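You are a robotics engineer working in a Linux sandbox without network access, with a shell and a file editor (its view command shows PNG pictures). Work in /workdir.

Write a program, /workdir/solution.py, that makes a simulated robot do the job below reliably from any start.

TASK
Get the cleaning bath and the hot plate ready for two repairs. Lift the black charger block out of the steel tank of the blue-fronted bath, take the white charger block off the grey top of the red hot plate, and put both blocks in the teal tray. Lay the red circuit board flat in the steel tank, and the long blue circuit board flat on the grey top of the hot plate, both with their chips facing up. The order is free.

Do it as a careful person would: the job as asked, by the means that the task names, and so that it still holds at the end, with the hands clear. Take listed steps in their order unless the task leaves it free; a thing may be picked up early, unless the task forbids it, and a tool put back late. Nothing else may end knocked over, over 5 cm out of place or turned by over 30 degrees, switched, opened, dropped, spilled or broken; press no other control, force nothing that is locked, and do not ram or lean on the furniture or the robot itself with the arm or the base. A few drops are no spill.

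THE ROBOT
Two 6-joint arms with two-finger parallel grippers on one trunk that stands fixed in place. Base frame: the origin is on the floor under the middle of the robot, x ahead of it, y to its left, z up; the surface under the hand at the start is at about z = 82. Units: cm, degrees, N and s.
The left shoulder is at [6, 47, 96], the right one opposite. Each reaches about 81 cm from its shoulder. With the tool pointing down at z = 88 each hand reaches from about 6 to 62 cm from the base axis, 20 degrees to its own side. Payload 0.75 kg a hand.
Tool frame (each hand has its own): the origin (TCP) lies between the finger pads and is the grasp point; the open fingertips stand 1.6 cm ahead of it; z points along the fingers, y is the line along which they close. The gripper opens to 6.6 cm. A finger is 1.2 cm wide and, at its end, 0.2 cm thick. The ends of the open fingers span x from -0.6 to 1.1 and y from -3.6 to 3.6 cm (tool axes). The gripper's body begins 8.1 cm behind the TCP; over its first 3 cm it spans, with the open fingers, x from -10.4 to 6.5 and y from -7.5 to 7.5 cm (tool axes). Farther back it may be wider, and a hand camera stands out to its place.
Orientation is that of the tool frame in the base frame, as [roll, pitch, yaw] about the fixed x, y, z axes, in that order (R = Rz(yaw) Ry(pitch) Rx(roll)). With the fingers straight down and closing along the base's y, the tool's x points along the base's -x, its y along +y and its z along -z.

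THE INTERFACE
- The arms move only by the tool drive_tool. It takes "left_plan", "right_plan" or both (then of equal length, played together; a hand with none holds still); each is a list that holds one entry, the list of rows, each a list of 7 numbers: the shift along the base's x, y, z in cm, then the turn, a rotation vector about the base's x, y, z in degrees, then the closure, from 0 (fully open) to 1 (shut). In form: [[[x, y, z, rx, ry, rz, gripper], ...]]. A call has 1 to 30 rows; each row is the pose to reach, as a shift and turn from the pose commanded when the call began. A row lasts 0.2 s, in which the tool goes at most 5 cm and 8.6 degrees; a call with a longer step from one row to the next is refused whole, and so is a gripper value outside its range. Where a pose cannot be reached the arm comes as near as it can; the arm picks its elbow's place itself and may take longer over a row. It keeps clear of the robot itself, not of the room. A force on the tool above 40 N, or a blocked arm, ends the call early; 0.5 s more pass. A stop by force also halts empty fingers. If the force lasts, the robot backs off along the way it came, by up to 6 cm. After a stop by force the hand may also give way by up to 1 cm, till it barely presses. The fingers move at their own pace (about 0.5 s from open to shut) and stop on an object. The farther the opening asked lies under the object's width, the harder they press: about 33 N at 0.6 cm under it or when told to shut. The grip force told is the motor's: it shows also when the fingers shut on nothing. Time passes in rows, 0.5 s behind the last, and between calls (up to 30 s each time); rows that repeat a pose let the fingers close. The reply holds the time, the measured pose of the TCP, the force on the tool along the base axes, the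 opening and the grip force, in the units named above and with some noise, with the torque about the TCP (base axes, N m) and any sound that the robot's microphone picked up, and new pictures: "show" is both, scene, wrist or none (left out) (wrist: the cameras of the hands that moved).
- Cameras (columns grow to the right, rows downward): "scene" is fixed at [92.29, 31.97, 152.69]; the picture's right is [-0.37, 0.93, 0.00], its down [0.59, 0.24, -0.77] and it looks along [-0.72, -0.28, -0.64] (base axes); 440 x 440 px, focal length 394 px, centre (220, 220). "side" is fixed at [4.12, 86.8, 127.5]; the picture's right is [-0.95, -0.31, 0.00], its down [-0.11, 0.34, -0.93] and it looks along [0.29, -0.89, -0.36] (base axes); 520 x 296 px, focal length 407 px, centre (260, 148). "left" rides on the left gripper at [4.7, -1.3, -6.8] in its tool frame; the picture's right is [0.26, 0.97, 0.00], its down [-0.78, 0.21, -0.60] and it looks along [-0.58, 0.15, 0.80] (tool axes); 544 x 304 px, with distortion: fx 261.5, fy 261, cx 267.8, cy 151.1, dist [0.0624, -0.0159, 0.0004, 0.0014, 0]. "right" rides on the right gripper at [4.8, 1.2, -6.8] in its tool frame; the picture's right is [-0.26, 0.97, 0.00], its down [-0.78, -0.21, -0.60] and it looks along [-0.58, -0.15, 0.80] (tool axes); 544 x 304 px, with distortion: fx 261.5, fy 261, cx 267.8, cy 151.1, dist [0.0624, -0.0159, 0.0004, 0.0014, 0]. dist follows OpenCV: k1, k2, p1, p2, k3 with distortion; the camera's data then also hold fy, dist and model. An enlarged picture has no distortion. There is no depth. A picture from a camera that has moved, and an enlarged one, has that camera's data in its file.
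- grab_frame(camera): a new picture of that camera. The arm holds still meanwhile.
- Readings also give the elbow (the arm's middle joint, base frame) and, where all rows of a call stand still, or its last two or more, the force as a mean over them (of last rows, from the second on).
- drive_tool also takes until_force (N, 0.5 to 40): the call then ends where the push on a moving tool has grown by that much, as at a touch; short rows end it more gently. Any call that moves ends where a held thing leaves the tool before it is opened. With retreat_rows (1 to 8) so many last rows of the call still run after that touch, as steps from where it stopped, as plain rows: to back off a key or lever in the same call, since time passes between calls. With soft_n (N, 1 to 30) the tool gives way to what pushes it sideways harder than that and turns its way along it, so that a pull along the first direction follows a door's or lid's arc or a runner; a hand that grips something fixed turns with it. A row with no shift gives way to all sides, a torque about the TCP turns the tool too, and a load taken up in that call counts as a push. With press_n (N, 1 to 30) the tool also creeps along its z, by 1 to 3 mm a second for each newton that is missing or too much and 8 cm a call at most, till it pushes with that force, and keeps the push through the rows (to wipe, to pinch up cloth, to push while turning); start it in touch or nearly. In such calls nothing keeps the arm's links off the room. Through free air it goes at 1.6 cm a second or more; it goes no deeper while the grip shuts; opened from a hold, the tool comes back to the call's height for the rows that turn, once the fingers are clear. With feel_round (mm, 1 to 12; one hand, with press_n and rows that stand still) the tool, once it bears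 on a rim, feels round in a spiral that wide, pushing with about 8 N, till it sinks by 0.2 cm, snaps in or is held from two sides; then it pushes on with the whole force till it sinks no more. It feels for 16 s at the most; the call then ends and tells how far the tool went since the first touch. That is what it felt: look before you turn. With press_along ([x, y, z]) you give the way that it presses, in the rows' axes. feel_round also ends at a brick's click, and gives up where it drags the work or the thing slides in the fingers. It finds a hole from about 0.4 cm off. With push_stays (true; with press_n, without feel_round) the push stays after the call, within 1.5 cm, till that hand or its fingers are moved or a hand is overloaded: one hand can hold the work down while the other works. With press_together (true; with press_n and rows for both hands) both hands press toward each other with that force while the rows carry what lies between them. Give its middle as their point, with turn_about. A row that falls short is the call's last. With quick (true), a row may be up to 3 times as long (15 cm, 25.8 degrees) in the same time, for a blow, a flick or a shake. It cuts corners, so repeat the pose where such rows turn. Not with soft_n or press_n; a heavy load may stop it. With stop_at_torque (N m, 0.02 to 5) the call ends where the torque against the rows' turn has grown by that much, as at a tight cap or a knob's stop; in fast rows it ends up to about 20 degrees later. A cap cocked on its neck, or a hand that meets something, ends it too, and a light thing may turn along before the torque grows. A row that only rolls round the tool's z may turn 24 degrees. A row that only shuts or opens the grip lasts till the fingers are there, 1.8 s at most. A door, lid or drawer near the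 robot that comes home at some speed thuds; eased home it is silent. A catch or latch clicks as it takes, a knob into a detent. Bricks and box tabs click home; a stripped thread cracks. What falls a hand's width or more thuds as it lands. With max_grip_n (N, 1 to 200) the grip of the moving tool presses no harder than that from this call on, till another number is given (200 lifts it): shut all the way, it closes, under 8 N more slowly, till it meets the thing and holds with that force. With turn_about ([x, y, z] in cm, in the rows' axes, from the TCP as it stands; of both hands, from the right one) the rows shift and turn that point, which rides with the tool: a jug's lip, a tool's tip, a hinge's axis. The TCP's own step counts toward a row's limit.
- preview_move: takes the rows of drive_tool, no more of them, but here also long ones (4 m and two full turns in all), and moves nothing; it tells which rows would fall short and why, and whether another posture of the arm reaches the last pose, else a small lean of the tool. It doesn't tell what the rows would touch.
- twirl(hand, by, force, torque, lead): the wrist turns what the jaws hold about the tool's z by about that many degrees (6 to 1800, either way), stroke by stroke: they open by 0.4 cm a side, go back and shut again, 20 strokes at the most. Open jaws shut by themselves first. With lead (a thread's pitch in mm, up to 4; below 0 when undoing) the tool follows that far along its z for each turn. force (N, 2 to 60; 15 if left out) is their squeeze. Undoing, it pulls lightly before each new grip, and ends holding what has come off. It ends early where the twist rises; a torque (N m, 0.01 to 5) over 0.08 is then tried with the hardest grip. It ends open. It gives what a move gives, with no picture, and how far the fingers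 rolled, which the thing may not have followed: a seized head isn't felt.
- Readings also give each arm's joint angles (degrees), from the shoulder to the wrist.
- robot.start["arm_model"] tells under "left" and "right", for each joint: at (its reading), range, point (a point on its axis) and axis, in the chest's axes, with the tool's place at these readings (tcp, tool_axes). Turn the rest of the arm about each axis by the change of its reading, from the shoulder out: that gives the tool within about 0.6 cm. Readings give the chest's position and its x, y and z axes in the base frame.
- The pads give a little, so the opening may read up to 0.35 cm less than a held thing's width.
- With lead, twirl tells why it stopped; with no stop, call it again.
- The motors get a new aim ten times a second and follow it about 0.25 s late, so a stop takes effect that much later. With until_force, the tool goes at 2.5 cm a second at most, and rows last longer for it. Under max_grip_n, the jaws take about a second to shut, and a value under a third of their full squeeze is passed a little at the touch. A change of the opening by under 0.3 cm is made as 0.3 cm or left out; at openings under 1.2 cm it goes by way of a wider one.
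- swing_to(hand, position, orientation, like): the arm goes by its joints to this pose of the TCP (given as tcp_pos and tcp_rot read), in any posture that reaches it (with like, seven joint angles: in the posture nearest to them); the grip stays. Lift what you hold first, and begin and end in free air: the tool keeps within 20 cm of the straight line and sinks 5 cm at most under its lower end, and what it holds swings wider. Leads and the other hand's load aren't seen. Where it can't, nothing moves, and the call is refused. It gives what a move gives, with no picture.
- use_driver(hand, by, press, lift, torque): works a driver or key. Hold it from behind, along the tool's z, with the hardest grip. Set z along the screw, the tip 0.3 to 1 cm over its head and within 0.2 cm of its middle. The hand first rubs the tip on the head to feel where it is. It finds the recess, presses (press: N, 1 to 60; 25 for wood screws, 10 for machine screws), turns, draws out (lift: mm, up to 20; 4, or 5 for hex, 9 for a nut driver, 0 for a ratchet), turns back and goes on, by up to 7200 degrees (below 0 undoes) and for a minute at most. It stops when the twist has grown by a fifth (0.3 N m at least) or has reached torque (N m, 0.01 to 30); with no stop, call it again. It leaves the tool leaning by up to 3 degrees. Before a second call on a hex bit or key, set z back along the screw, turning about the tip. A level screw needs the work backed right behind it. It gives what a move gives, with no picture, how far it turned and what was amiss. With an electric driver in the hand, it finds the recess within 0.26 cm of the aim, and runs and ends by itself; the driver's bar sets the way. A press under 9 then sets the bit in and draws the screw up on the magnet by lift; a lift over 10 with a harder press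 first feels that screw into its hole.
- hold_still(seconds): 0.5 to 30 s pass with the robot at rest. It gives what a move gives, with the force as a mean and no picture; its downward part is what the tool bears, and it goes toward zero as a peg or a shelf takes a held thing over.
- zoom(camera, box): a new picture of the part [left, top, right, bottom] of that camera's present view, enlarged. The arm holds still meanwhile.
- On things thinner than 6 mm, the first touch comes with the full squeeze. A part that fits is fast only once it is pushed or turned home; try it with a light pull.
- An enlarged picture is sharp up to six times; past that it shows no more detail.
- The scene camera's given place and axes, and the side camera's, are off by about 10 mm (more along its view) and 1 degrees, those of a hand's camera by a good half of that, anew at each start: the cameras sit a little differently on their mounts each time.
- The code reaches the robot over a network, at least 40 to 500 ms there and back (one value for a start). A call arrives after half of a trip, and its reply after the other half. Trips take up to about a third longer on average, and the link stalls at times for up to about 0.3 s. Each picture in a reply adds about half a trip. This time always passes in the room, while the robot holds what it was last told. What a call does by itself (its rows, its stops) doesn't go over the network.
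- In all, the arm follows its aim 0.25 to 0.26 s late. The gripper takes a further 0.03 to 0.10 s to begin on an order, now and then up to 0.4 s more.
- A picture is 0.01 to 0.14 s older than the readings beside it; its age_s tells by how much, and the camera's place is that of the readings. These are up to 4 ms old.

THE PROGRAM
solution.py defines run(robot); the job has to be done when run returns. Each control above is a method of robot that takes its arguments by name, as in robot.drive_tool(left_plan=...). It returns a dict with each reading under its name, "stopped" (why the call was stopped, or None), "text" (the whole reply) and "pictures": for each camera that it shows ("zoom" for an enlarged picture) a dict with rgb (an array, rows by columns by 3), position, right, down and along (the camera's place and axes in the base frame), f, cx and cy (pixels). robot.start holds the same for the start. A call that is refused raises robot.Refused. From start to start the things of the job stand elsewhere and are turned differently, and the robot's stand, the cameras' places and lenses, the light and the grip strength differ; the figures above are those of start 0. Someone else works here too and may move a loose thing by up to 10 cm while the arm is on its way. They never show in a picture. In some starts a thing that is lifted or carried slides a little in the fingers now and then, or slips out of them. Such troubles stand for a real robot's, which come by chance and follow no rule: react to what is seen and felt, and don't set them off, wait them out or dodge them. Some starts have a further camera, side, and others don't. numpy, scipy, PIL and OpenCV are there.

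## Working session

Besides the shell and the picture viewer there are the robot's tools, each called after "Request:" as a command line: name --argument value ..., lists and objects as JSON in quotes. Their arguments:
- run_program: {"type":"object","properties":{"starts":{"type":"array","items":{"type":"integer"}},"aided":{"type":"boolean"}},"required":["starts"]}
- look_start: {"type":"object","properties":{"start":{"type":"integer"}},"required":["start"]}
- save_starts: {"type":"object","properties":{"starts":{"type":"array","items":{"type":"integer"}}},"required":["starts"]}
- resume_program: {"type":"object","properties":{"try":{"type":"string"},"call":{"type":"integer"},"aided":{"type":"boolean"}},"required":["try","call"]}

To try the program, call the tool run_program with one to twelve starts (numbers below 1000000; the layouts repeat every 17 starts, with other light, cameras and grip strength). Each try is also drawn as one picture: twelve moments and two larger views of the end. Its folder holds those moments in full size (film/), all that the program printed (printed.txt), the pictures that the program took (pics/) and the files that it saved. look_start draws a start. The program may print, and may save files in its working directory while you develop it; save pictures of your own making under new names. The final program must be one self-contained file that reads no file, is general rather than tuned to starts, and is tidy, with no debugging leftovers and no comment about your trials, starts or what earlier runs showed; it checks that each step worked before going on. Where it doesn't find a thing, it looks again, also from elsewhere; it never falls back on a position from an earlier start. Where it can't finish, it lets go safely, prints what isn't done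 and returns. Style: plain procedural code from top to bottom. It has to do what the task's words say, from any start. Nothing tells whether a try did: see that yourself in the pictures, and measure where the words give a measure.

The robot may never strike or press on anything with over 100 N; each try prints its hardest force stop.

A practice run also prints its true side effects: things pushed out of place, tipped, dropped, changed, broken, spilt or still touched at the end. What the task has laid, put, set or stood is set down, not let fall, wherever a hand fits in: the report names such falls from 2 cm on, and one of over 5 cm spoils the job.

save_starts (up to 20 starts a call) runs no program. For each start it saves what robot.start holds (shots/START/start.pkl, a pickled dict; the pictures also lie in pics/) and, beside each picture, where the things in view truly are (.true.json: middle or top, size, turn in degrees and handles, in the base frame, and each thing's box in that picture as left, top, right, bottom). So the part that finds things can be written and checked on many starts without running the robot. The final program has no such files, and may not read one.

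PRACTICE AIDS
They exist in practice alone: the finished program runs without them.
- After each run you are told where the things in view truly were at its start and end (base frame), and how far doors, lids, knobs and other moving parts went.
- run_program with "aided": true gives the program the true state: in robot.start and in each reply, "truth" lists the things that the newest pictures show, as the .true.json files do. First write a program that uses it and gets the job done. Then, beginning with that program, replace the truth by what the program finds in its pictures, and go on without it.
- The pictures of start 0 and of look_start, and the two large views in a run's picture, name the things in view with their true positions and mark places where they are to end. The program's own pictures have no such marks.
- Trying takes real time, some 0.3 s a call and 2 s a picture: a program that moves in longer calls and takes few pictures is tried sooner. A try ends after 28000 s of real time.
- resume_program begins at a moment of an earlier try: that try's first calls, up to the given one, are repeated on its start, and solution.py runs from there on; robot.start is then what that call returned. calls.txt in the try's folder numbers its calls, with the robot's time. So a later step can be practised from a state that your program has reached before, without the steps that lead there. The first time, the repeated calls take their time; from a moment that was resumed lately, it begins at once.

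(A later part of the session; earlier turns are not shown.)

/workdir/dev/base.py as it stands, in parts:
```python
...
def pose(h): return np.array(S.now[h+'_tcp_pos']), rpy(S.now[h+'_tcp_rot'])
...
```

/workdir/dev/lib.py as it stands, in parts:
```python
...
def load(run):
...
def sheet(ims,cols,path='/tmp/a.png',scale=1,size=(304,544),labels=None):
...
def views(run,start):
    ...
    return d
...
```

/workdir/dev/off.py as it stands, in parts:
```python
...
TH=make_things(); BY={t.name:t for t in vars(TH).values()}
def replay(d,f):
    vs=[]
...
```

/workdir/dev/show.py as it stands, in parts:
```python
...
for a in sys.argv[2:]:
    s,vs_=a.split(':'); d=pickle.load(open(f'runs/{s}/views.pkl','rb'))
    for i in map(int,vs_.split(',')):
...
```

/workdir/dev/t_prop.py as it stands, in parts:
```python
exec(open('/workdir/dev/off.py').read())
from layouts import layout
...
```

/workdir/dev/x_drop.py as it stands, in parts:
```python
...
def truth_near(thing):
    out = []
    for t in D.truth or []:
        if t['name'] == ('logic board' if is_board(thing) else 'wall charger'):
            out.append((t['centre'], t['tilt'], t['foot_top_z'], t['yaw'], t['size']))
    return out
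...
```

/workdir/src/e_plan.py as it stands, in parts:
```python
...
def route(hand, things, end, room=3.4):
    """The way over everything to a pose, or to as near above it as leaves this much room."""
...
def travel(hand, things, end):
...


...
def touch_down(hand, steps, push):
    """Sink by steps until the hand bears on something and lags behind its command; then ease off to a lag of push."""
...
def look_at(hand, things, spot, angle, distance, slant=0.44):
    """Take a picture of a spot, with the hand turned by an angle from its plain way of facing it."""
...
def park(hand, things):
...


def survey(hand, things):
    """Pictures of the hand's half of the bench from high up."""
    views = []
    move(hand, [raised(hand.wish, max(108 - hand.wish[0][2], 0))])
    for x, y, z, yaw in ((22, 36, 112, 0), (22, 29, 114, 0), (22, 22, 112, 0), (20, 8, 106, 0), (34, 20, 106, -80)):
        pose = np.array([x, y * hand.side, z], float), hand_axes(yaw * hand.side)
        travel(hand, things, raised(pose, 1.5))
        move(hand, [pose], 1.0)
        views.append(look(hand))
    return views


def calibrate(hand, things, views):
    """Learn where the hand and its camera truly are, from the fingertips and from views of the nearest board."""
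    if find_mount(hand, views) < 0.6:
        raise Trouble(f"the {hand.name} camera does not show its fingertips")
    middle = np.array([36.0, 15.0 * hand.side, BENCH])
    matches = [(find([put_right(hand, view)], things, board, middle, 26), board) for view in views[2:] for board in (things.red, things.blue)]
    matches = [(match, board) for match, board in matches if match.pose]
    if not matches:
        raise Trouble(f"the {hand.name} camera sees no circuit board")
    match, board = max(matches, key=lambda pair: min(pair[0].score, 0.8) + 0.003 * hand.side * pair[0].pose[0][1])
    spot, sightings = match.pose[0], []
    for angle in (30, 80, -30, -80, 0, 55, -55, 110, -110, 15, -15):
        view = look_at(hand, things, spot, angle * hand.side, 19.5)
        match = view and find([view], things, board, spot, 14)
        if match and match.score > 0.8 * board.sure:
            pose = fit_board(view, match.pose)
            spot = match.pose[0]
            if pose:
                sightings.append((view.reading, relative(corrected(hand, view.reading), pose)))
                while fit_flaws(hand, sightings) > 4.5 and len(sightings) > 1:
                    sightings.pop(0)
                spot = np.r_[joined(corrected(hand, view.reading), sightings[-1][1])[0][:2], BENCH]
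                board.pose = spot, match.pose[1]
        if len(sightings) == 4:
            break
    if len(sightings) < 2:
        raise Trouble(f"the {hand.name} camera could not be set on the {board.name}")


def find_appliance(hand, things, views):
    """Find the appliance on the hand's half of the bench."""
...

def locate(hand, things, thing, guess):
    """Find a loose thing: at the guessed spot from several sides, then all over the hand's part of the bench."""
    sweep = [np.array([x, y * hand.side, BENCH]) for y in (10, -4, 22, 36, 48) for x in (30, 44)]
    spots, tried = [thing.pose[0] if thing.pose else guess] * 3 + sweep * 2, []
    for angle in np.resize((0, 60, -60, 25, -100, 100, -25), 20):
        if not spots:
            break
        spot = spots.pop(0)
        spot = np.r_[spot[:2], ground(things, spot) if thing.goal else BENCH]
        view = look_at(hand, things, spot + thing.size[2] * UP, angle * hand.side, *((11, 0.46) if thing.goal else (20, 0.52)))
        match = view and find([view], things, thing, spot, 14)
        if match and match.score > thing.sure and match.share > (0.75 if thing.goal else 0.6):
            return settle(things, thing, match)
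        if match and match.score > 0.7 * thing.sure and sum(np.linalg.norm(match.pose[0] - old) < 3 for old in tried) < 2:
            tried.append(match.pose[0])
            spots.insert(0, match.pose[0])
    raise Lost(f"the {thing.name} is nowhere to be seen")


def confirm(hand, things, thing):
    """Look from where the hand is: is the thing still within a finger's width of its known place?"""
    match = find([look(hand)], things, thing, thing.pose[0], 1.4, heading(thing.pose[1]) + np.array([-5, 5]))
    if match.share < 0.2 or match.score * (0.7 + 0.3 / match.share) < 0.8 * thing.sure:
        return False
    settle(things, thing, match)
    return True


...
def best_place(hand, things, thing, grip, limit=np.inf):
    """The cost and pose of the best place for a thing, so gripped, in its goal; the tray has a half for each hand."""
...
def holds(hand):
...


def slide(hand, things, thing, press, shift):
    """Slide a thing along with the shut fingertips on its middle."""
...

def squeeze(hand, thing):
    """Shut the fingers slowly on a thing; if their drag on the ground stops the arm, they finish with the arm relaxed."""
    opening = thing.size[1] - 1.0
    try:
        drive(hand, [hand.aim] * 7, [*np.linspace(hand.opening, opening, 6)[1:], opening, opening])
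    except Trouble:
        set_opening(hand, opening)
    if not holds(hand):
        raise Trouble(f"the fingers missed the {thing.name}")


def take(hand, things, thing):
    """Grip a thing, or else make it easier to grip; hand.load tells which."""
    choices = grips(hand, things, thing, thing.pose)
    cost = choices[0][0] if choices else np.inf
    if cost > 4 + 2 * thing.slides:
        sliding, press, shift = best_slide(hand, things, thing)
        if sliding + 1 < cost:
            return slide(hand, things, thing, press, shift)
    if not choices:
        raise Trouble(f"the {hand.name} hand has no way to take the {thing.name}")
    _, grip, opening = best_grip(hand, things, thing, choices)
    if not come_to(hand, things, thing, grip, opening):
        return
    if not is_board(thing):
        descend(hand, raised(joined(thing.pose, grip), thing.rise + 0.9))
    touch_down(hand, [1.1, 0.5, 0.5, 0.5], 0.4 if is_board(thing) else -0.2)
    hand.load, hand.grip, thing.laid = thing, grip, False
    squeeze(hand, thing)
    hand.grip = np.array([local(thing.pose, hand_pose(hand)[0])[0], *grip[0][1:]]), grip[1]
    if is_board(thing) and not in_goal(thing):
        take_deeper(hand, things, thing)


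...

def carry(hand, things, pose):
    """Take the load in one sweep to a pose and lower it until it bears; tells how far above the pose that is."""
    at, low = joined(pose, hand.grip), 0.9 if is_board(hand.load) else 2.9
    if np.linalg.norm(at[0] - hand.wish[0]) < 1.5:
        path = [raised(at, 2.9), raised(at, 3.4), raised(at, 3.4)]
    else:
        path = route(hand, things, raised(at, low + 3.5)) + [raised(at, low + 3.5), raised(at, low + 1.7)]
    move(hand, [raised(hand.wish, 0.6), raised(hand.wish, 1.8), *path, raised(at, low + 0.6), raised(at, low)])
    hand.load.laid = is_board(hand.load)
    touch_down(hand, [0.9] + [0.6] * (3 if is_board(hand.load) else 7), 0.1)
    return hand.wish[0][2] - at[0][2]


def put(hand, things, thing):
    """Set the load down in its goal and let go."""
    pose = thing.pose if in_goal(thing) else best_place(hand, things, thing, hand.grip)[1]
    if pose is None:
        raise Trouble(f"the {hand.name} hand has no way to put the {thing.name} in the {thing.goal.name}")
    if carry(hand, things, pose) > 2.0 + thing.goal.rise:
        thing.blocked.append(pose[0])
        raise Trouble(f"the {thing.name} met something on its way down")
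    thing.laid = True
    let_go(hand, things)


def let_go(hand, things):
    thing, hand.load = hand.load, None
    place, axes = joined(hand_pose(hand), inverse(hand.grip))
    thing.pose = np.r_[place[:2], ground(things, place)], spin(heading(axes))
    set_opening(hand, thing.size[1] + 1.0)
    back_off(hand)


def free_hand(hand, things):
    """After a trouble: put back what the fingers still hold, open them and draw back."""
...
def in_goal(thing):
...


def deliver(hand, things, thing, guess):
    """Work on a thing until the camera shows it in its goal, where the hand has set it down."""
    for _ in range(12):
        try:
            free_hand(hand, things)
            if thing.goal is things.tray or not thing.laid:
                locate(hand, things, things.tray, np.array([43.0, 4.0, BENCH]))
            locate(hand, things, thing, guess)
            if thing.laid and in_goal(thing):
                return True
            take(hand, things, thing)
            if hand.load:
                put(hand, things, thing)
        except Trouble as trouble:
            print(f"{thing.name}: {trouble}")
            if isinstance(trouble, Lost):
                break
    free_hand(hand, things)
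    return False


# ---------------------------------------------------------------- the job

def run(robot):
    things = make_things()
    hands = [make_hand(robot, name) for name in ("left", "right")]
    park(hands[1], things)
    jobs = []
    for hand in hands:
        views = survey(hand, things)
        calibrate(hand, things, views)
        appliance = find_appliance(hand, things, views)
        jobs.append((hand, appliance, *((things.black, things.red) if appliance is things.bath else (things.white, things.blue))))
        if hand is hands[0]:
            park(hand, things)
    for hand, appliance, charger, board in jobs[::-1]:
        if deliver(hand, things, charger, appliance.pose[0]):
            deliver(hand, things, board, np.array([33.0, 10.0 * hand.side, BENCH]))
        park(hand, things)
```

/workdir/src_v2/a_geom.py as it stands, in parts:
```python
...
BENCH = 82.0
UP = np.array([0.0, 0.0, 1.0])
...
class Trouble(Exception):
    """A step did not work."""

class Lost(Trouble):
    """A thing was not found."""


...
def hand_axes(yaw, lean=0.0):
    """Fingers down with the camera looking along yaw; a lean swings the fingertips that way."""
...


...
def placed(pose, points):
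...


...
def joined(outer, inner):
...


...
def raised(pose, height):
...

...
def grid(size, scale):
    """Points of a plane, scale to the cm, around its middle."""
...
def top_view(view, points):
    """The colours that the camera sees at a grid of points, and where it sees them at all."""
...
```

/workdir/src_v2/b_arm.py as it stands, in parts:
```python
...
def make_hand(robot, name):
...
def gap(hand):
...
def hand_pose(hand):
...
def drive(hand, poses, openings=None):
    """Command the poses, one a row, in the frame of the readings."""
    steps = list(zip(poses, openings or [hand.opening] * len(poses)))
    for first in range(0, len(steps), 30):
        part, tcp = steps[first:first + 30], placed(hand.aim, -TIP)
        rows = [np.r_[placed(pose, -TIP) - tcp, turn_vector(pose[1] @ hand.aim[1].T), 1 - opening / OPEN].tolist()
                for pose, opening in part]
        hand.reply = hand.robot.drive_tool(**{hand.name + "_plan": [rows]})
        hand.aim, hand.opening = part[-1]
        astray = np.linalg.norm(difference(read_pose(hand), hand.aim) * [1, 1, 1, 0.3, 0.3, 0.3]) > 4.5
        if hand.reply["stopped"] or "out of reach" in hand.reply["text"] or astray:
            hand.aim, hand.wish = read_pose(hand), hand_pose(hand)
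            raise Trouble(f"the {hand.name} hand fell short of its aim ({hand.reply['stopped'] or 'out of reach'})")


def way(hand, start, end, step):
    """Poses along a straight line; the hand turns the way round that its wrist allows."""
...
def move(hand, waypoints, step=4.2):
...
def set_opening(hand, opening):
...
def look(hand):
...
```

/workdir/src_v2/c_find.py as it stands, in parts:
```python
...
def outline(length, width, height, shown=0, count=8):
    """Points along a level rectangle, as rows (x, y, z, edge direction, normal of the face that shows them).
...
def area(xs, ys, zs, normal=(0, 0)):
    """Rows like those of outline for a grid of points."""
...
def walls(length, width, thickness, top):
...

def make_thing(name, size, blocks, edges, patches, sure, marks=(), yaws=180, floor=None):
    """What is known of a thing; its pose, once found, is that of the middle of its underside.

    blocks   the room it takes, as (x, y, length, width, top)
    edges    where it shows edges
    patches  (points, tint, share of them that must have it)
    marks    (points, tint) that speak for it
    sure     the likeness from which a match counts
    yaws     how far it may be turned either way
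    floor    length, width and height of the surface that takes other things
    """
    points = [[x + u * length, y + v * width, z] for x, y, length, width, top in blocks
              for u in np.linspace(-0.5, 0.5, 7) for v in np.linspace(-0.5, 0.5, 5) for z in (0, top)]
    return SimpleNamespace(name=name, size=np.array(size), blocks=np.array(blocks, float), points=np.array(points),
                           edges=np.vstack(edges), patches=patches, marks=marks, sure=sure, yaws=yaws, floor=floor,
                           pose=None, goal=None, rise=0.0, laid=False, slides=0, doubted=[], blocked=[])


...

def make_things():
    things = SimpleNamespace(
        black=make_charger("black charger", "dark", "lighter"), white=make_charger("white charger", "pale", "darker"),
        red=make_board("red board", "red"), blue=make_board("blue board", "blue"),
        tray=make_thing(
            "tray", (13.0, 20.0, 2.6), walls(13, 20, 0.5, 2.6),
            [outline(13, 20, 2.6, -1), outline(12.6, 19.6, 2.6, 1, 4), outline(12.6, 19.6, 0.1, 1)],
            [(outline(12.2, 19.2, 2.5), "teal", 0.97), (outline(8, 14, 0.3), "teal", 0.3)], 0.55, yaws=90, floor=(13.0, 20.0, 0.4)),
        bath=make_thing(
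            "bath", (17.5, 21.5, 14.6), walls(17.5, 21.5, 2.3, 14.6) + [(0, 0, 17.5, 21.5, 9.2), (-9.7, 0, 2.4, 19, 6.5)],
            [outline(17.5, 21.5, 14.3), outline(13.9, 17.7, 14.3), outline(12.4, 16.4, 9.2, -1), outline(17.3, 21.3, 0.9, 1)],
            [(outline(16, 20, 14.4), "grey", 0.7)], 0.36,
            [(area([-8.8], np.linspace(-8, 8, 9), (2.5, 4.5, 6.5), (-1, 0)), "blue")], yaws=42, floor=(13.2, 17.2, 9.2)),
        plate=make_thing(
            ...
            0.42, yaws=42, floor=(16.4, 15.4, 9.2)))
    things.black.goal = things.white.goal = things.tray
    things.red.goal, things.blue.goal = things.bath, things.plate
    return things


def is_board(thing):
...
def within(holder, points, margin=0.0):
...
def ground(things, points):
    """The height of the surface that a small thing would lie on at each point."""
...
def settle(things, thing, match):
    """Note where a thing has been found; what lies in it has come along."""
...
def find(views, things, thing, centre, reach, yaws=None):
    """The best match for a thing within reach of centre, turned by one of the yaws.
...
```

```bash
cd /workdir; rm -rf src_v3; cp -r src src_v3; python3 - <<'E'
import re
p='src/c_find.py'; s=open(p).read()
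old=s[s.index('def make_thing('):s.index('def make_things(')]
new='''def make_shape(size, blocks, edges, patches, sure, marks=()):
    """How a thing looks as it stands.

    blocks   the room it takes, as (x, y, length, width, top)
    edges    where it shows edges
    patches  (points, tint, share of them that must have it)
    sure     the likeness from which a match counts
    marks    (points, tint) that speak for it
    """
    points = [[x + u * length, y + v * width, z] for x, y, length, width, top in blocks
              for u in np.linspace(-0.5, 0.5, 7) for v in np.linspace(-0.5, 0.5, 5) for z in (0, top)]
    return dict(size=np.array(size), blocks=np.array(blocks, float), points=np.array(points), edges=np.vstack(edges),
                patches=patches, sure=sure, marks=marks)


def make_thing(name, *shapes, yaws=180, floor=None):
    """What is known of a thing; its pose, once found, is that of the middle of its underside.

    shapes   how it looks upright, and then how it may look after a fall
    yaws     how far it may be turned either way
    floor    length, width and height of the surface that takes other things
    """
    return SimpleNamespace(name=name, shapes=shapes, **shapes[0], yaws=yaws, floor=floor, pose=None, goal=None, rise=0.0,
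                           handled=False, laid=False, slides=0, doubted=[], blocked=[])


def charger_shape(length, width, height, body, sure, marks=()):
    top = area(np.multiply((-0.31, -0.19, 0.19, 0.31), length), np.multiply((-0.28, 0, 0.28), width), [height])
    blocks = [(0, 0, length, width, height)]
    edges = [outline(length - 0.1, width - 0.1, height - 0.2), outline(length - 0.1, width - 0.1, 0.2, 1)]
    if height < length:
        blocks.append((0, 0, 7.4, 2.2, height / 2 + 0.3))
    if height < width:
        edges.append(area(np.linspace(3.1, 4.0, 5), (-0.9, 0.9), [1.3]))
    return make_shape((length, width, height), blocks, edges, [(top, body, 0.75), (top, "plain", 0.7)], sure, marks)


def make_charger(name, body, ink):
    lettering = area([0], np.linspace(-0.9, 0.9, 7), [2.6]), ink
    return make_thing(name, charger_shape(5.2, 4.0, 2.6, body, 0.55, [lettering]), charger_shape(5.2, 4.0, 2.6, body, 0.5),
                      charger_shape(5.2, 2.6, 4.0, body, 0.55), charger_shape(4.0, 2.6, 5.2, body, 0.55))


def make_board(name, colour):
    bare = np.vstack([area(np.linspace(-3.6, 1.6, 6), (-1.9, 1.9), [0.16]), area((-3.4, 1.4), (-1, 0, 1), [0.16])])
    return make_thing(name, make_shape((9.6, 4.6, 0.5), [(0, 0, 9.6, 4.6, 0.5)], [outline(9.6, 4.6, 0.16, count=10)],
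                                       [(bare, colour, 0.75)], 0.68, [(area((2.5, 3.5), (-1.2, -0.2, 0.8), [0.16]), "lighter")]))


'''
s=s.replace(old,new)
old=s[s.index('        tray=make_thing('):s.index('    things.black.goal =')]
new='''        tray=make_thing("tray", make_shape(
            (13.0, 20.0, 2.6), walls(13, 20, 0.5, 2.6),
            [outline(13, 20, 2.6, -1), outline(12.6, 19.6, 2.6, 1, 4), outline(12.6, 19.6, 0.1, 1)],
            [(outline(12.2, 19.2, 2.5), "teal", 0.97), (outline(8, 14, 0.3), "teal", 0.3)], 0.55),
            yaws=90, floor=(13.0, 20.0, 0.4)),
        bath=make_thing("bath", make_shape(
            (17.5, 21.5, 14.6), walls(17.5, 21.5, 2.3, 14.6) + [(0, 0, 17.5, 21.5, 9.2), (-9.7, 0, 2.4, 19, 6.5)],
            [outline(17.5, 21.5, 14.3), outline(13.9, 17.7, 14.3), outline(12.4, 16.4, 9.2, -1), outline(17.3, 21.3, 0.9, 1)],
            [(outline(16, 20, 14.4), "grey", 0.7)], 0.36, [(area([-8.8], np.linspace(-8, 8, 9), (2.5, 4.5, 6.5), (-1, 0)), "blue")]),
            yaws=42, floor=(13.2, 17.2, 9.2)),
        plate=make_thing("hot plate", make_shape(
            (18.0, 17.0, 9.2), [(0, 0, 18, 17, 7.4), (0, 0, 16.4, 15.4, 9.2), (-10, 0, 2.6, 16, 5.5)],
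            [outline(16.4, 15.4, 9.2, -1), outline(16.4, 15.4, 8.4, 1), outline(18, 17, 0.6, 1)],
            [(outline(13, 12, 9.2), "grey", 0.7), (outline(17.6, 16.6, 7.1, 1), "red", 0.3)], 0.42),
            yaws=42, floor=(16.4, 15.4, 9.2)))
'''
s=s.replace(old,new)
open(p,'w').write(s)
E
cat > dev/t_stance.py <<'E'
exec(open('/workdir/dev/off.py').read())
import random
random.seed(1)
runs=sys.argv[1:]
for s in runs:
    d=pickle.load(open(f'runs/{s}/views.pkl','rb'))
    for f in d['finds']:
        if 'charger' not in f['thing'] or f['reach']<5: continue
        vs,th=replay(d,f); v=vs[0]; v.rgb=v.rgb.astype('f4'); v.clear=v.clear.astype('f4')
        out=[]
        tr=[x for x in v.truth if x['name']=='wall charger']
        for sh in th.shapes:
            vars(th).update(sh); r=find(vs,TH,th,f['centre'],14)
            if r.pose is None: out.append('   -      '); continue
            near=min(tr,key=lambda x:np.linalg.norm(np.array(x['centre'])[:2]-r.pose[0][:2])) if tr else None
            dist=np.linalg.norm(np.array(near['centre'])[:2]-r.pose[0][:2]) if tr else 99
            out.append(f"{r.score:.2f}/{r.share:.1f}"+(f"t{near['tilt']:<3d}" if dist<3.5 else f"@{r.pose[0][0]:.0f},{r.pose[0][1]:.0f}" if r.score>.45 else '    '))
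        vars(th).update(th.shapes[0])
        if max(float(o[:4]) if o[0]!=' ' else 0 for o in out)>0.45: print(s[4:],v.index,th.name[:5],' | '.join(out),flush=True)
E
(timeout 570 python3 dev/t_stance.py 011_start20 013_start5 013_start2 > /tmp/s1.txt 2>&1 &) ; timeout 570 python3 dev/t_stance.py 011_start21 > /tmp/s2.txt 2>&1; sleep 5; cat /tmp/s1.txt /tmp/s2.txt
```

```text
start20 25 white 0.79/1.0t0   | 0.59/1.0t0   | 0.54/1.0@48,-25 | 0.44/1.0t0  
start20 29 white 0.52/0.7t0   | 0.57/0.7t0   | 0.51/0.6t0   | 0.49/0.8t0  
start20 30 white 0.94/1.0t0   | 0.75/1.0t0   | 0.50/1.0t0   | 0.52/1.0t0  
start20 34 white 0.82/1.0t0   | 0.67/1.0t0   | 0.47/1.0t0   | 0.43/0.6    
start20 38 white 0.88/1.0t0   | 0.71/1.0t0   | 0.53/1.0t0   | 0.44/0.6    
start20 51 black 0.72/1.0t2   | 0.53/1.0t2   | 0.43/0.7     | 0.56/1.0t2  
start20 55 black 0.51/0.7t90  | 0.36/0.8t90  | 0.60/0.9t90  | 0.49/0.9t90 
start20 56 black 0.39/0.4     | 0.34/0.4     | 0.62/1.0t90  | 0.53/1.0t90 
start20 58 black 0.37/0.5     | 0.30/0.5     | 0.64/1.0t90  | 0.48/1.0t90 
start20 59 black 0.47/0.4@50,7 | 0.34/0.6     | 0.43/0.4     | 0.38/0.4    
start20 60 black 0.40/0.6t90  | 0.43/0.7t90  | 0.56/1.0t90  | 0.51/0.9@42,15
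start20 61 black 0.42/0.4t90  | 0.44/0.4t90  | 0.50/0.4@27,6 | 0.48/0.5t90 
start20 62 black 0.56/0.4@44,12 | 0.45/0.4     | 0.56/1.0t90  | 0.46/1.0t90 
start20 63 black 0.38/1.0t90  | 0.46/1.0t90  | 0.59/1.0t90  | 0.46/1.0t90 
start20 64 black 0.45/0.6t0   | 0.40/1.0     | 0.55/1.0@36,11 | 0.43/1.0    
start20 67 black 0.43/0.7t90  | 0.37/0.7t90  | 0.57/0.9t90  | 0.46/0.9t90 
start20 70 black 0.38/0.4t90  | 0.42/1.0     | 0.35/0.5     | 0.47/0.4@17,35
start20 71 black 0.56/0.7t90  | 0.59/0.7t90  | 0.56/0.8t90  | 0.58/0.8t90 
start5 26 white 0.72/1.0t0   | 0.55/1.0t0   | 0.48/1.0t0   | 0.51/1.0t0  
start5 30 white 0.60/0.9t0   | 0.52/0.9t0   | 0.45/0.9t0   | 0.43/0.9t0  
start5 34 white 0.84/1.0t1   | 0.68/1.0t1   | 0.50/0.6@43,14 | 0.52/0.6@43,13
start5 42 black 0.77/1.0t2   | 0.57/1.0t2   | 0.50/1.0t2   | 0.57/1.0t2  
start5 46 black 0.64/1.0t178 | 0.67/1.0t178 | 0.53/1.0t178 | 0.60/1.0t178
start5 50 black 0.56/1.0t179 | 0.62/1.0t179 | 0.42/0.5t1   | 0.39/1.0t179
start2 26 white 0.88/1.0t0   | 0.68/1.0t0   | 0.48/1.0t0   | 0.55/1.0t0  
start2 30 white 0.83/1.0t0   | 0.66/1.0t0   | 0.48/0.6@44,-9 | 0.50/1.0t0  
start2 41 black 0.74/1.0t2   | 0.54/1.0t2   | 0.50/1.0t2   | 0.57/1.0t2  
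start2 45 black 0.76/1.0t2   | 0.57/1.0t2   | 0.44/1.0     | 0.60/1.0t2  
start2 49 black 0.76/1.0t0   | 0.56/1.0t0   | 0.39/1.0     | 0.39/1.0t0  
start21 26 white 0.70/1.0t0   | 0.52/1.0t0   | 0.48/0.4@40,-26 | 0.43/0.7    
start21 30 white 0.66/1.0t0   | 0.49/1.0t0   | 0.46/1.0t0   | 0.58/1.0t0  
start21 34 white 0.61/1.0t0   | 0.47/1.0t0   | 0.47/1.0t0   | 0.61/1.0t0  
start21 38 white 0.72/1.0t0   | 0.52/1.0t0   | 0.61/1.0t0   | 0.57/1.0t0  
start21 49 white 0.52/0.6@33,5 | 0.32/0.8     | 0.33/0.6     | 0.44/0.8    
start21 52 white 0.41/0.4     | 0.32/0.7t90  | 0.50/0.3@38,-1 | 0.34/0.5    
start21 53 white 0.39/0.4     | 0.39/0.4     | 0.48/1.0t90  | 0.46/0.3@46,-14
start21 54 white 0.38/0.2t90  | 0.28/0.6     | 0.49/0.5@48,-13 | 0.30/0.6    
start21 56 white 0.36/0.8     | 0.35/0.9     | 0.53/0.7@34,6 | 0.20/0.2    
start21 64 white 0.50/0.4@23,-24 | 0.54/0.5@20,-1 | 0.62/0.6@20,-2 | 0.58/0.7@20,-2
start21 67 white 0.49/1.0@55,-19 | 0.37/0.9     | 0.41/0.4     | 0.50/1.0@57,-19
start21 68 white 0.47/0.3@46,-7 | 0.47/0.3@46,-7 | 0.49/0.4@46,-8 | 0.42/0.4    
start21 69 white 0.47/1.0@55,-17 | 0.40/1.0     | 0.38/0.2     | 0.39/0.2    
start21 70 white 0.39/0.4     | 0.45/0.5@54,-20 | 0.59/0.6@54,-21 | 0.53/0.4@49,-11
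start21 72 white 0.37/1.0     | 0.32/1.0     | 0.43/1.0     | 0.53/0.8@23,9
start21 77 white 0.52/0.4@44,-29 | 0.53/0.4@44,-29 | 0.60/1.0t90  | 0.62/0.5@44,-29
start21 79 white 0.38/0.7     | 0.32/1.0     | 0.34/0.7     | 0.46/1.0@26,-31
start21 82 black 0.69/1.0t2   | 0.49/1.0t2   | 0.45/0.8     | 0.50/1.0t2  
start21 86 black 0.66/0.5t0   | 0.48/0.5t0   | 0.34/0.3     | 0.40/0.4t0  
start21 87 black 0.84/1.0t0   | 0.65/1.0t0   | 0.45/1.0t0   | 0.57/1.0t0  
start21 91 black 0.72/1.0t0   | 0.56/1.0t0   | 0.44/1.0t0   | 0.57/1.0t0  
start21 95 black 0.67/1.0t0   | 0.49/1.0t0   | 0.46/0.5@25,-7 | 0.47/1.0t0  
start21 99 black 0.84/1.0t0   | 0.64/1.0t0   | 0.40/1.0t0   | 0.49/1.0t0  
```

```bash
cd /workdir; cat > dev/t_face.py <<'E'
exec(open('/workdir/dev/off.py').read())
ims=[];lab=[]
for s,idx in (('011_start20',range(39,51)),('012_start37',range(17,26)),('012_start52',range(17,26)),('012_start44',range(16,20)),('013_start9',range(30,60))):
    d=pickle.load(open(f'runs/{s}/views.pkl','rb'))
    for f in d['finds']:
        if 'board' not in f['thing'] or f['views'][0][0] not in idx or f['reach']<5 or f['r'].score<.68: continue
        vs,th=replay(d,f); v=vs[0]; v.rgb=v.rgb.astype('f4'); v.clear=v.clear.astype('f4'); r=f['r']
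        rgb,clear=top_view(v,placed(raised(r.pose,r.rise+.16),grid((11,6),22)))
        ims.append(rgb.clip(0,255).astype('u1')); lab.append(f"{s[4:]} v{v.index} {r.score:.2f}")
sheet(ims[:24],4,size=ims[0].shape[:2],labels=lab[:24])
E
python3 dev/t_face.py
```

```text
(no output)
```

View /tmp/a.png

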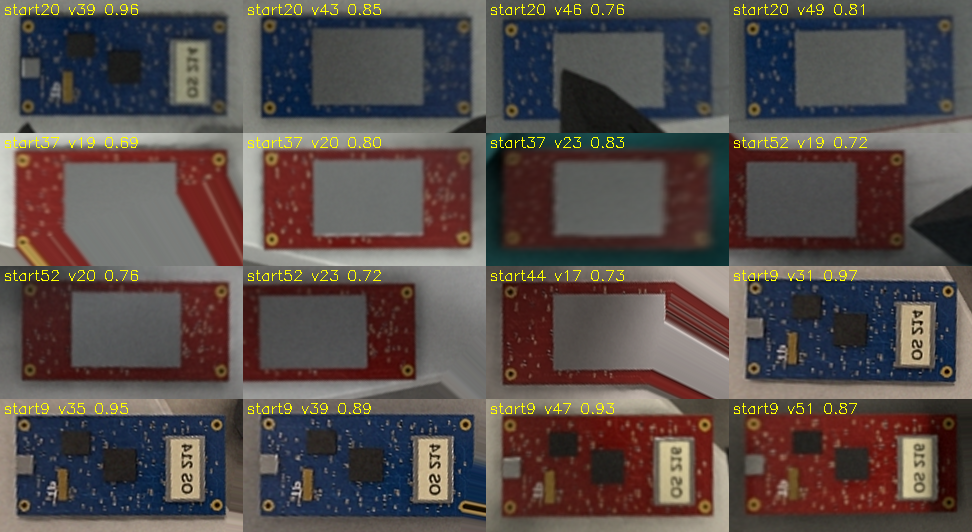

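```bash
cd /workdir; python3 - <<'E'
def rep(p,old,new):
    s=open(p).read(); assert s.count(old)==1,(p,old,s.count(old)); open(p,'w').write(s.replace(old,new))
def between(p,a,b,new):
    s=open(p).read(); i=s.index(a); j=s.index(b,i) if b else len(s); open(p,'w').write(s[:i]+new+s[j:])
c='src/c_find.py'; e='src/e_plan.py'; a='src/a_geom.py'; b='src/b_arm.py'
rep(a,'''class Lost(Trouble):
    """A thing was not found."""''','''class Hopeless(Trouble):
    """A step would not work however often it were tried."""''')
rep(c,'charger_shape(4.0, 2.6, 5.2, body, 0.55))','charger_shape(4.0, 2.6, 5.2, body, 0.6))')
between(c,'def make_board(','def make_things(','''def make_board(name, colour):
    """A board shows its colour between the chips on its face, and a grey shield there on its back."""
    size = 9.6, 4.6, 0.5
    border = np.vstack([area(np.linspace(-3.6, 1.6, 6), (-1.9, 1.9), [0.16]), area([-3.4], (-1, 0, 1), [0.16])])
    middle = np.vstack([area([-1.4], (0.3, 1.2), [0.16]), area([0], (-1.3, 1.3), [0.16]), area([1.4], (-1.2, 0, 1.2), [0.16])])
    label = area((2.5, 3.5), (-1.2, -0.2, 0.8), [0.16]), "lighter"
    return make_thing(name, *(
        make_shape(size, [(0, 0, *size)], [outline(9.6, 4.6, 0.16, count=10)], [(border, colour, 0.7), (middle, tint, 0.6)], sure, marks)
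        for tint, sure, marks in ((colour, 0.68, [label]), ("grey", 0.6, []))))


''')
rep(c,'''    return SimpleNamespace(name=name, shapes=shapes, **shapes[0], yaws=yaws, floor=floor, pose=None, goal=None, rise=0.0,
                           handled=False, laid=False, slides=0, doubted=[], blocked=[])''',
'''    return SimpleNamespace(name=name, shapes=shapes, **shapes[0], upright=True, yaws=yaws, floor=floor, pose=None, goal=None,
                           rise=0.0, laid=False, slides=0, doubted=[], blocked=[])''')
s=open(c).read()
s+='''

def recognise(view, things, thing, centre):
    """The best match for a thing near centre: upright if that is plain, or else in whichever shape fits best."""
    matches = []
    for shape in thing.shapes:
        match = find([view], things, SimpleNamespace(**{**vars(thing), **shape}), centre, 14)
        match.shape, match.merit, match.upright = shape, match.score / shape["sure"], not matches
        matches.append(match)
        if matches[0].merit > 1.15:
            break
    return max(matches, key=lambda match: match.merit)
'''
open(c,'w').write(s)

rep(b,'''        hand.reply = hand.robot.drive_tool(**{hand.name + "_plan": [rows]})
''','''        try:
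            hand.reply = hand.robot.drive_tool(**{hand.name + "_plan": [rows]})
        except hand.robot.Refused as refusal:
            hand.wish = hand_pose(hand)
            raise Trouble(f"a move of the {hand.name} hand was refused ({refusal})")
''')

between(e,'def locate(','def confirm(','''def locate(hand, things, thing, guess):
    """Find a loose thing: at the guessed spot from several sides, then all over the hand's part of the bench.

    That it has toppled is believed only if two views say so.
    """
    sweep = [np.array([x, y * hand.side, BENCH]) for y in (10, -4, 22, 36, 48) for x in (30, 44)]
    spots, hints = [thing.pose[0] if thing.pose else guess] * 3 + sweep * 2, []
    for angle in np.resize((0, 60, -60, 25, -100, 100, -25), 23):
        spot = spots.pop(0)
        spot = np.r_[spot[:2], ground(things, spot) if thing.goal else BENCH]
        view = look_at(hand, things, spot + thing.size[2] * UP, angle * hand.side, *((11, 0.46) if thing.goal else (20, 0.52)))
        match = view and recognise(view, things, thing, spot)
        if not match or match.merit < 0.7:
            continue
        earlier = [hint for hint in hints if np.linalg.norm(match.pose[0] - hint.pose[0]) < 2.5]
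        borne_out = match.upright or any(hint.shape is match.shape and hint.merit > 0.9 for hint in earlier)
        if match.merit > 1 and match.share > (0.75 if thing.goal else 0.6) and borne_out:
            vars(thing).update(match.shape, upright=match.upright)
            return settle(things, thing, match)
        if len(earlier) < 2 + (match.merit > 1):
            hints.append(match)
            spots.insert(0, match.pose[0])
    thing.pose = None if thing.goal else thing.pose
    raise Hopeless(f"the {thing.name} is nowhere to be seen")


''')
between(e,'def survey(','def calibrate(','''def survey(hand, things, skew):
    """Pictures of the hand's half of the bench from high up, with the hand turned by skew."""
    views = []
    move(hand, [raised(hand.wish, max(108 - hand.wish[0][2], 0))])
    for x, y, z, yaw in ((22, 36, 112, 0), (22, 29, 114, 0), (22, 22, 112, 0), (20, 8, 106, 0), (34, 20, 106, -80)):
        pose = np.array([x, y * hand.side, z], float), hand_axes((yaw + skew) * hand.side)
        travel(hand, things, raised(pose, 1.5))
        move(hand, [pose], 1.0)
        views.append(look(hand))
    return views


''')
between(e,'def squeeze(','def take(','''def squeeze(hand, thing):
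    """Shut the fingers slowly on a thing; if they stick on the ground, the hand eases off until they slide."""
    opening = thing.size[1] - 1.0
    try:
        drive(hand, [hand.aim] * 7, [*np.linspace(hand.opening, opening, 6)[1:], opening, opening])
    except Trouble:
        set_opening(hand, opening)
    for _ in range(5):
        if gap(hand) > thing.size[1] + 0.05:
            drive(hand, [raised(hand.aim, 0.15)] * 2)
    if not holds(hand):
        raise Trouble(f"the fingers missed the {thing.name}")


''')
rep(e,'''        raise Trouble(f"the {hand.name} hand has no way to take the {thing.name}")''','''        raise Hopeless(f"the {hand.name} hand has no way to take the {thing.name}")''')
between(e,'def carry(','def let_go(','''def carry(hand, things, pose):
    """Take the load in one sweep to a pose and lower it until it bears; tells how far above the pose that is."""
    at = joined(pose, hand.grip)
    low, steps = (0.9, [0.9, 0.6, 0.6, 0.6]) if is_board(hand.load) else (4.6, [1.1] + [0.7] * 8)
    if np.linalg.norm(at[0] - hand.wish[0]) < 1.5:
        path = [raised(at, low + 2), raised(at, low + 2.5)]
    else:
        path = route(hand, things, raised(at, low + 3.5), 3.4 if is_board(hand.load) else 5.2) + [raised(at, low + 3.5), raised(at, low + 1.7)]
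    move(hand, [raised(hand.wish, 0.6), raised(hand.wish, 1.8), *path, raised(at, low + 0.6), raised(at, low)])
    hand.load.laid = is_board(hand.load)
    touch_down(hand, steps, 0.1)
    return hand.wish[0][2] - at[0][2]


def put(hand, things, thing):
    """Set the load down in its goal and let go.

    A charger that bears early is tried in a second place; if it is the same there, it has slid low in the fingers.
    """
    for _ in range(2):
        pose = thing.pose if in_goal(thing) else best_place(hand, things, thing, hand.grip)[1]
        if pose is None:
            raise Trouble(f"the {hand.name} hand has no way to put the {thing.name} in the {thing.goal.name}")
        if carry(hand, things, pose) < 2.0 + thing.goal.rise:
            break
        if is_board(thing):
            raise Trouble(f"the {thing.name} met something on its way down")
        thing.blocked.append(pose[0])
    thing.laid = True
    let_go(hand, things)


''')
between(e,'def deliver(',None,'''def deliver(hand, things, thing, guess):
    """Work on a thing until the camera shows it in its goal, where the hand has set it down; tells whether it does."""
    for _ in range(12):
        try:
            free_hand(hand, things)
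            if thing.goal is things.tray or not thing.laid:
                locate(hand, things, things.tray, np.array([43.0, 4.0, BENCH]))
            locate(hand, things, thing, guess)
            if is_board(thing) and not thing.upright:
                raise Hopeless("it lies with its chips down")
            if thing.laid and in_goal(thing):
                return True
            take(hand, things, thing)
            if hand.load:
                put(hand, things, thing)
        except Trouble as trouble:
            print(f"{thing.name}: {trouble}")
            if isinstance(trouble, Hopeless):
                break
    return False


# ---------------------------------------------------------------- the job

def get_ready(hand, things):
    """Set the hand's camera right and find the appliance on its side; None if that fails from three sets of views."""
    for skew in (0, -25, 20):
        try:
            views = survey(hand, things, skew)
            calibrate(hand, things, views)
            return find_appliance(hand, things, views)
        except Trouble as trouble:
            print(trouble)


def withdraw(hand, things):
    """Let go safely and take the hand out of the other's way."""
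    for _ in range(3):
        try:
            free_hand(hand, things)
            return park(hand, things)
        except Trouble as trouble:
            print(trouble)


def run(robot):
    things = make_things()
    left, right = make_hand(robot, "left"), make_hand(robot, "right")
    jobs, done = [], {thing.name: False for thing in vars(things).values() if thing.goal}
    for hand, other in ((left, right), (right, left)):
        withdraw(other, things)
        appliance = get_ready(hand, things)
        if appliance:
            jobs.insert(0, (hand, appliance, *((things.black, things.red) if appliance is things.bath else (things.white, things.blue))))

    # The first round does the work; the second sees that all has stayed put, and mends what has not.
    for hand, appliance, charger, board in jobs * 2:
        done[charger.name] = deliver(hand, things, charger, appliance.pose[0])
        if not (charger.pose and within(appliance, charger.pose[0])):
            done[board.name] = deliver(hand, things, board, np.array([33.0, 10.0 * hand.side, BENCH]))
        withdraw(hand, things)

    for thing in vars(things).values():
        if thing.goal:
            print(f"{'Done' if done[thing.name] else 'NOT DONE'}: the {thing.name} is to lie in or on the {thing.goal.name}.")
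''')
E
sed -i 's/^wrapf(.take_deeper., _deep)/&/' dev/dbg.py; sh dev/build.sh; cat dev/t_all.py | head -40
```

```text
1192 solution.py
# usage: t_all.py GLOB key step [patch.py]  -> true / false score statistics for single views
import pickle,sys,re
exec(open('/workdir/dev/off.py').read())
if len(sys.argv)>4: exec(open(sys.argv[4]).read()); TH=make_things(); BY={t.name:t for t in vars(TH).values()}
from multiprocessing import Pool
key=sys.argv[2]; step=int(sys.argv[3])
def truths(T):
    if key in('red','blue'): return [t for t in T if t['name']=='logic board' and t['centre'][0]<53 and (t['centre'][1]>-3)==(key=='red')]
    if key=='tray': return [t for t in T if t['name']=='job tray']
    return [t for t in T if t['name']=='wall charger']
def one(fn):
    d=pickle.load(open(fn,'rb')); out=[]; seen=set()
    last=d['finds'][-1]['poses']
    for f in d['finds']:
        if f['reach']!=14 or len(f['views'])!=1 or f['poses']['plate'] is None: continue
        i=f['views'][0][0]
        if i in seen or i%step or ("009_start4" in fn and i>43) or ("009_start5" in fn and i>49): continue
        seen.add(i); vs,_=replay(d,f); v=vs[0]; v.rgb=v.rgb.astype('f4'); v.clear=v.clear.astype('f4'); th=getattr(TH,key)
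        r=find(vs,TH,th,f['centre'],14)
        if r.pose is None: continue
        ok=any(np.linalg.norm(r.pose[0][:2]-t['centre'][:2])<3.3 and abs(wrap(heading(r.pose[1])-t['yaw']-(0 if key=='tray' else 90),180))<12 for t in truths(v.truth))
        out.append((fn.split('/')[-2],i,ok,f['thing']==th.name,r.score,r.share,r.pose[0],heading(r.pose[1]),parts(vs,th,raised(r.pose,r.rise))+f" rise {r.rise:.1f}"))
    return out
with Pool(2) as p: R=sum(p.map(one,sorted(glob.glob(sys.argv[1]))),[])
sh=0.6 if key=='tray' else 0.75
T=sorted([r for r in R if r[2] and r[5]>sh],key=lambda r:r[4]); F=sorted([r for r in R if not r[2] and r[5]>sh],key=lambda r:-r[4])
print(len(T),'true; percentiles',np.percentile([r[4] for r in T],[0,5,10,25,50,90]),len(F),'false',np.percentile([r[4] for r in F] or [0],[100,97,90,50]))
for r in T[:5]+F[:6]: print(r[0],r[1],r[2],r[3],f'{r[4]:.2f}/{r[5]:.2f}',r[6],f'{r[7]:.0f}',re.sub(r' \(.*?\)','',r[8]))
```

```bash
cd /workdir; cat > dev/t_rec.py <<'E'
exec(open('/workdir/dev/off.py').read())
from multiprocessing import Pool
def one(fn):
    d=pickle.load(open(fn,'rb')); out=[]
    for f in d['finds']:
        if 'board' not in f['thing'] or f['reach']!=14 or f['r'].score<.6 or f['r'].share<.75: continue
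        vs,th=replay(d,f); v=vs[0]; v.rgb=v.rgb.astype('f4'); v.clear=v.clear.astype('f4')
        tr=[x for x in v.truth or [] if x['name']=='logic board' and np.linalg.norm(np.array(x['centre'])[:2]-f['r'].pose[0][:2])<4.5]
        if not tr: continue
        ms=[find([v],TH,SimpleNamespace(**{**vars(th),**sh}),f['centre'],14).score/sh['sure'] for sh in th.shapes]
        out.append((fn.split('/')[1],v.index,tr[0]['tilt'],f['r'].score,*ms))
    return out
with Pool(2) as p: R=sum(p.map(one,sorted(glob.glob('runs/01[123]_*/views.pkl'))),[])
up=[r for r in R if r[2]<30]; dn=[r for r in R if r[2]>150]
for n,X in (('up',up),('down',dn)):
    print(n,len(X),'front merit',np.percentile([r[4] for r in X],[0,5,50,95,100]),'back',np.percentile([r[5] for r in X],[0,5,50,95,100]))
print([ (r[:3],np.round(r[3:],2)) for r in sorted(up,key=lambda r:r[4]-r[5])[:6]]); print([(r[:3],np.round(r[3:],2)) for r in sorted(dn,key=lambda r:r[5]-r[4])[:6]])
print([ (r[:3],np.round(r[3:],2)) for r in sorted(up,key=lambda r:r[4]*.68-r[3])[:6]])
E
timeout 570 python3 dev/t_rec.py
```

```text
up 257 front merit [1.25 1.31 1.44 1.55 1.59] back [0.63 0.68 0.79 0.9  1.07]
down 70 front merit [0.77 0.91 1.   1.08 1.08] back [1.21 1.3  1.39 1.47 1.49]
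[(('012_start58', 5, 0), array([0.91, 1.33, 1.04])), (('011_start34', 103, 2), array([0.92, 1.32, 1.01])), (('011_start34', 100, 2), array([0.97, 1.4 , 1.07])), (('013_start9', 39, 0), array([0.89, 1.31, 0.97])), (('013_start5', 60, 2), array([0.85, 1.25, 0.88])), (('013_start12', 23, 0), array([0.86, 1.26, 0.88]))]
[(('012_start44', 20, 180), array([0.8 , 1.08, 1.33])), (('012_start40', 47, 180), array([0.79, 1.06, 1.32])), (('012_start40', 67, 180), array([0.8 , 1.08, 1.33])), (('012_start40', 33, 180), array([0.81, 1.05, 1.35])), (('012_start40', 35, 180), array([0.83, 1.08, 1.38])), (('012_start40', 29, 180), array([0.83, 1.07, 1.38]))]
[(('011_start29', 20, 0), array([1.02, 1.44, 0.9 ])), (('011_start20', 20, 0), array([0.98, 1.4 , 0.82])), (('011_start31', 70, 2), array([0.96, 1.37, 0.7 ])), (('011_start31', 20, 0), array([1.04, 1.48, 0.89])), (('011_start34', 20, 0), array([1.05, 1.5 , 0.76])), (('011_start31', 76, 2), array([0.89, 1.27, 0.89]))]
```

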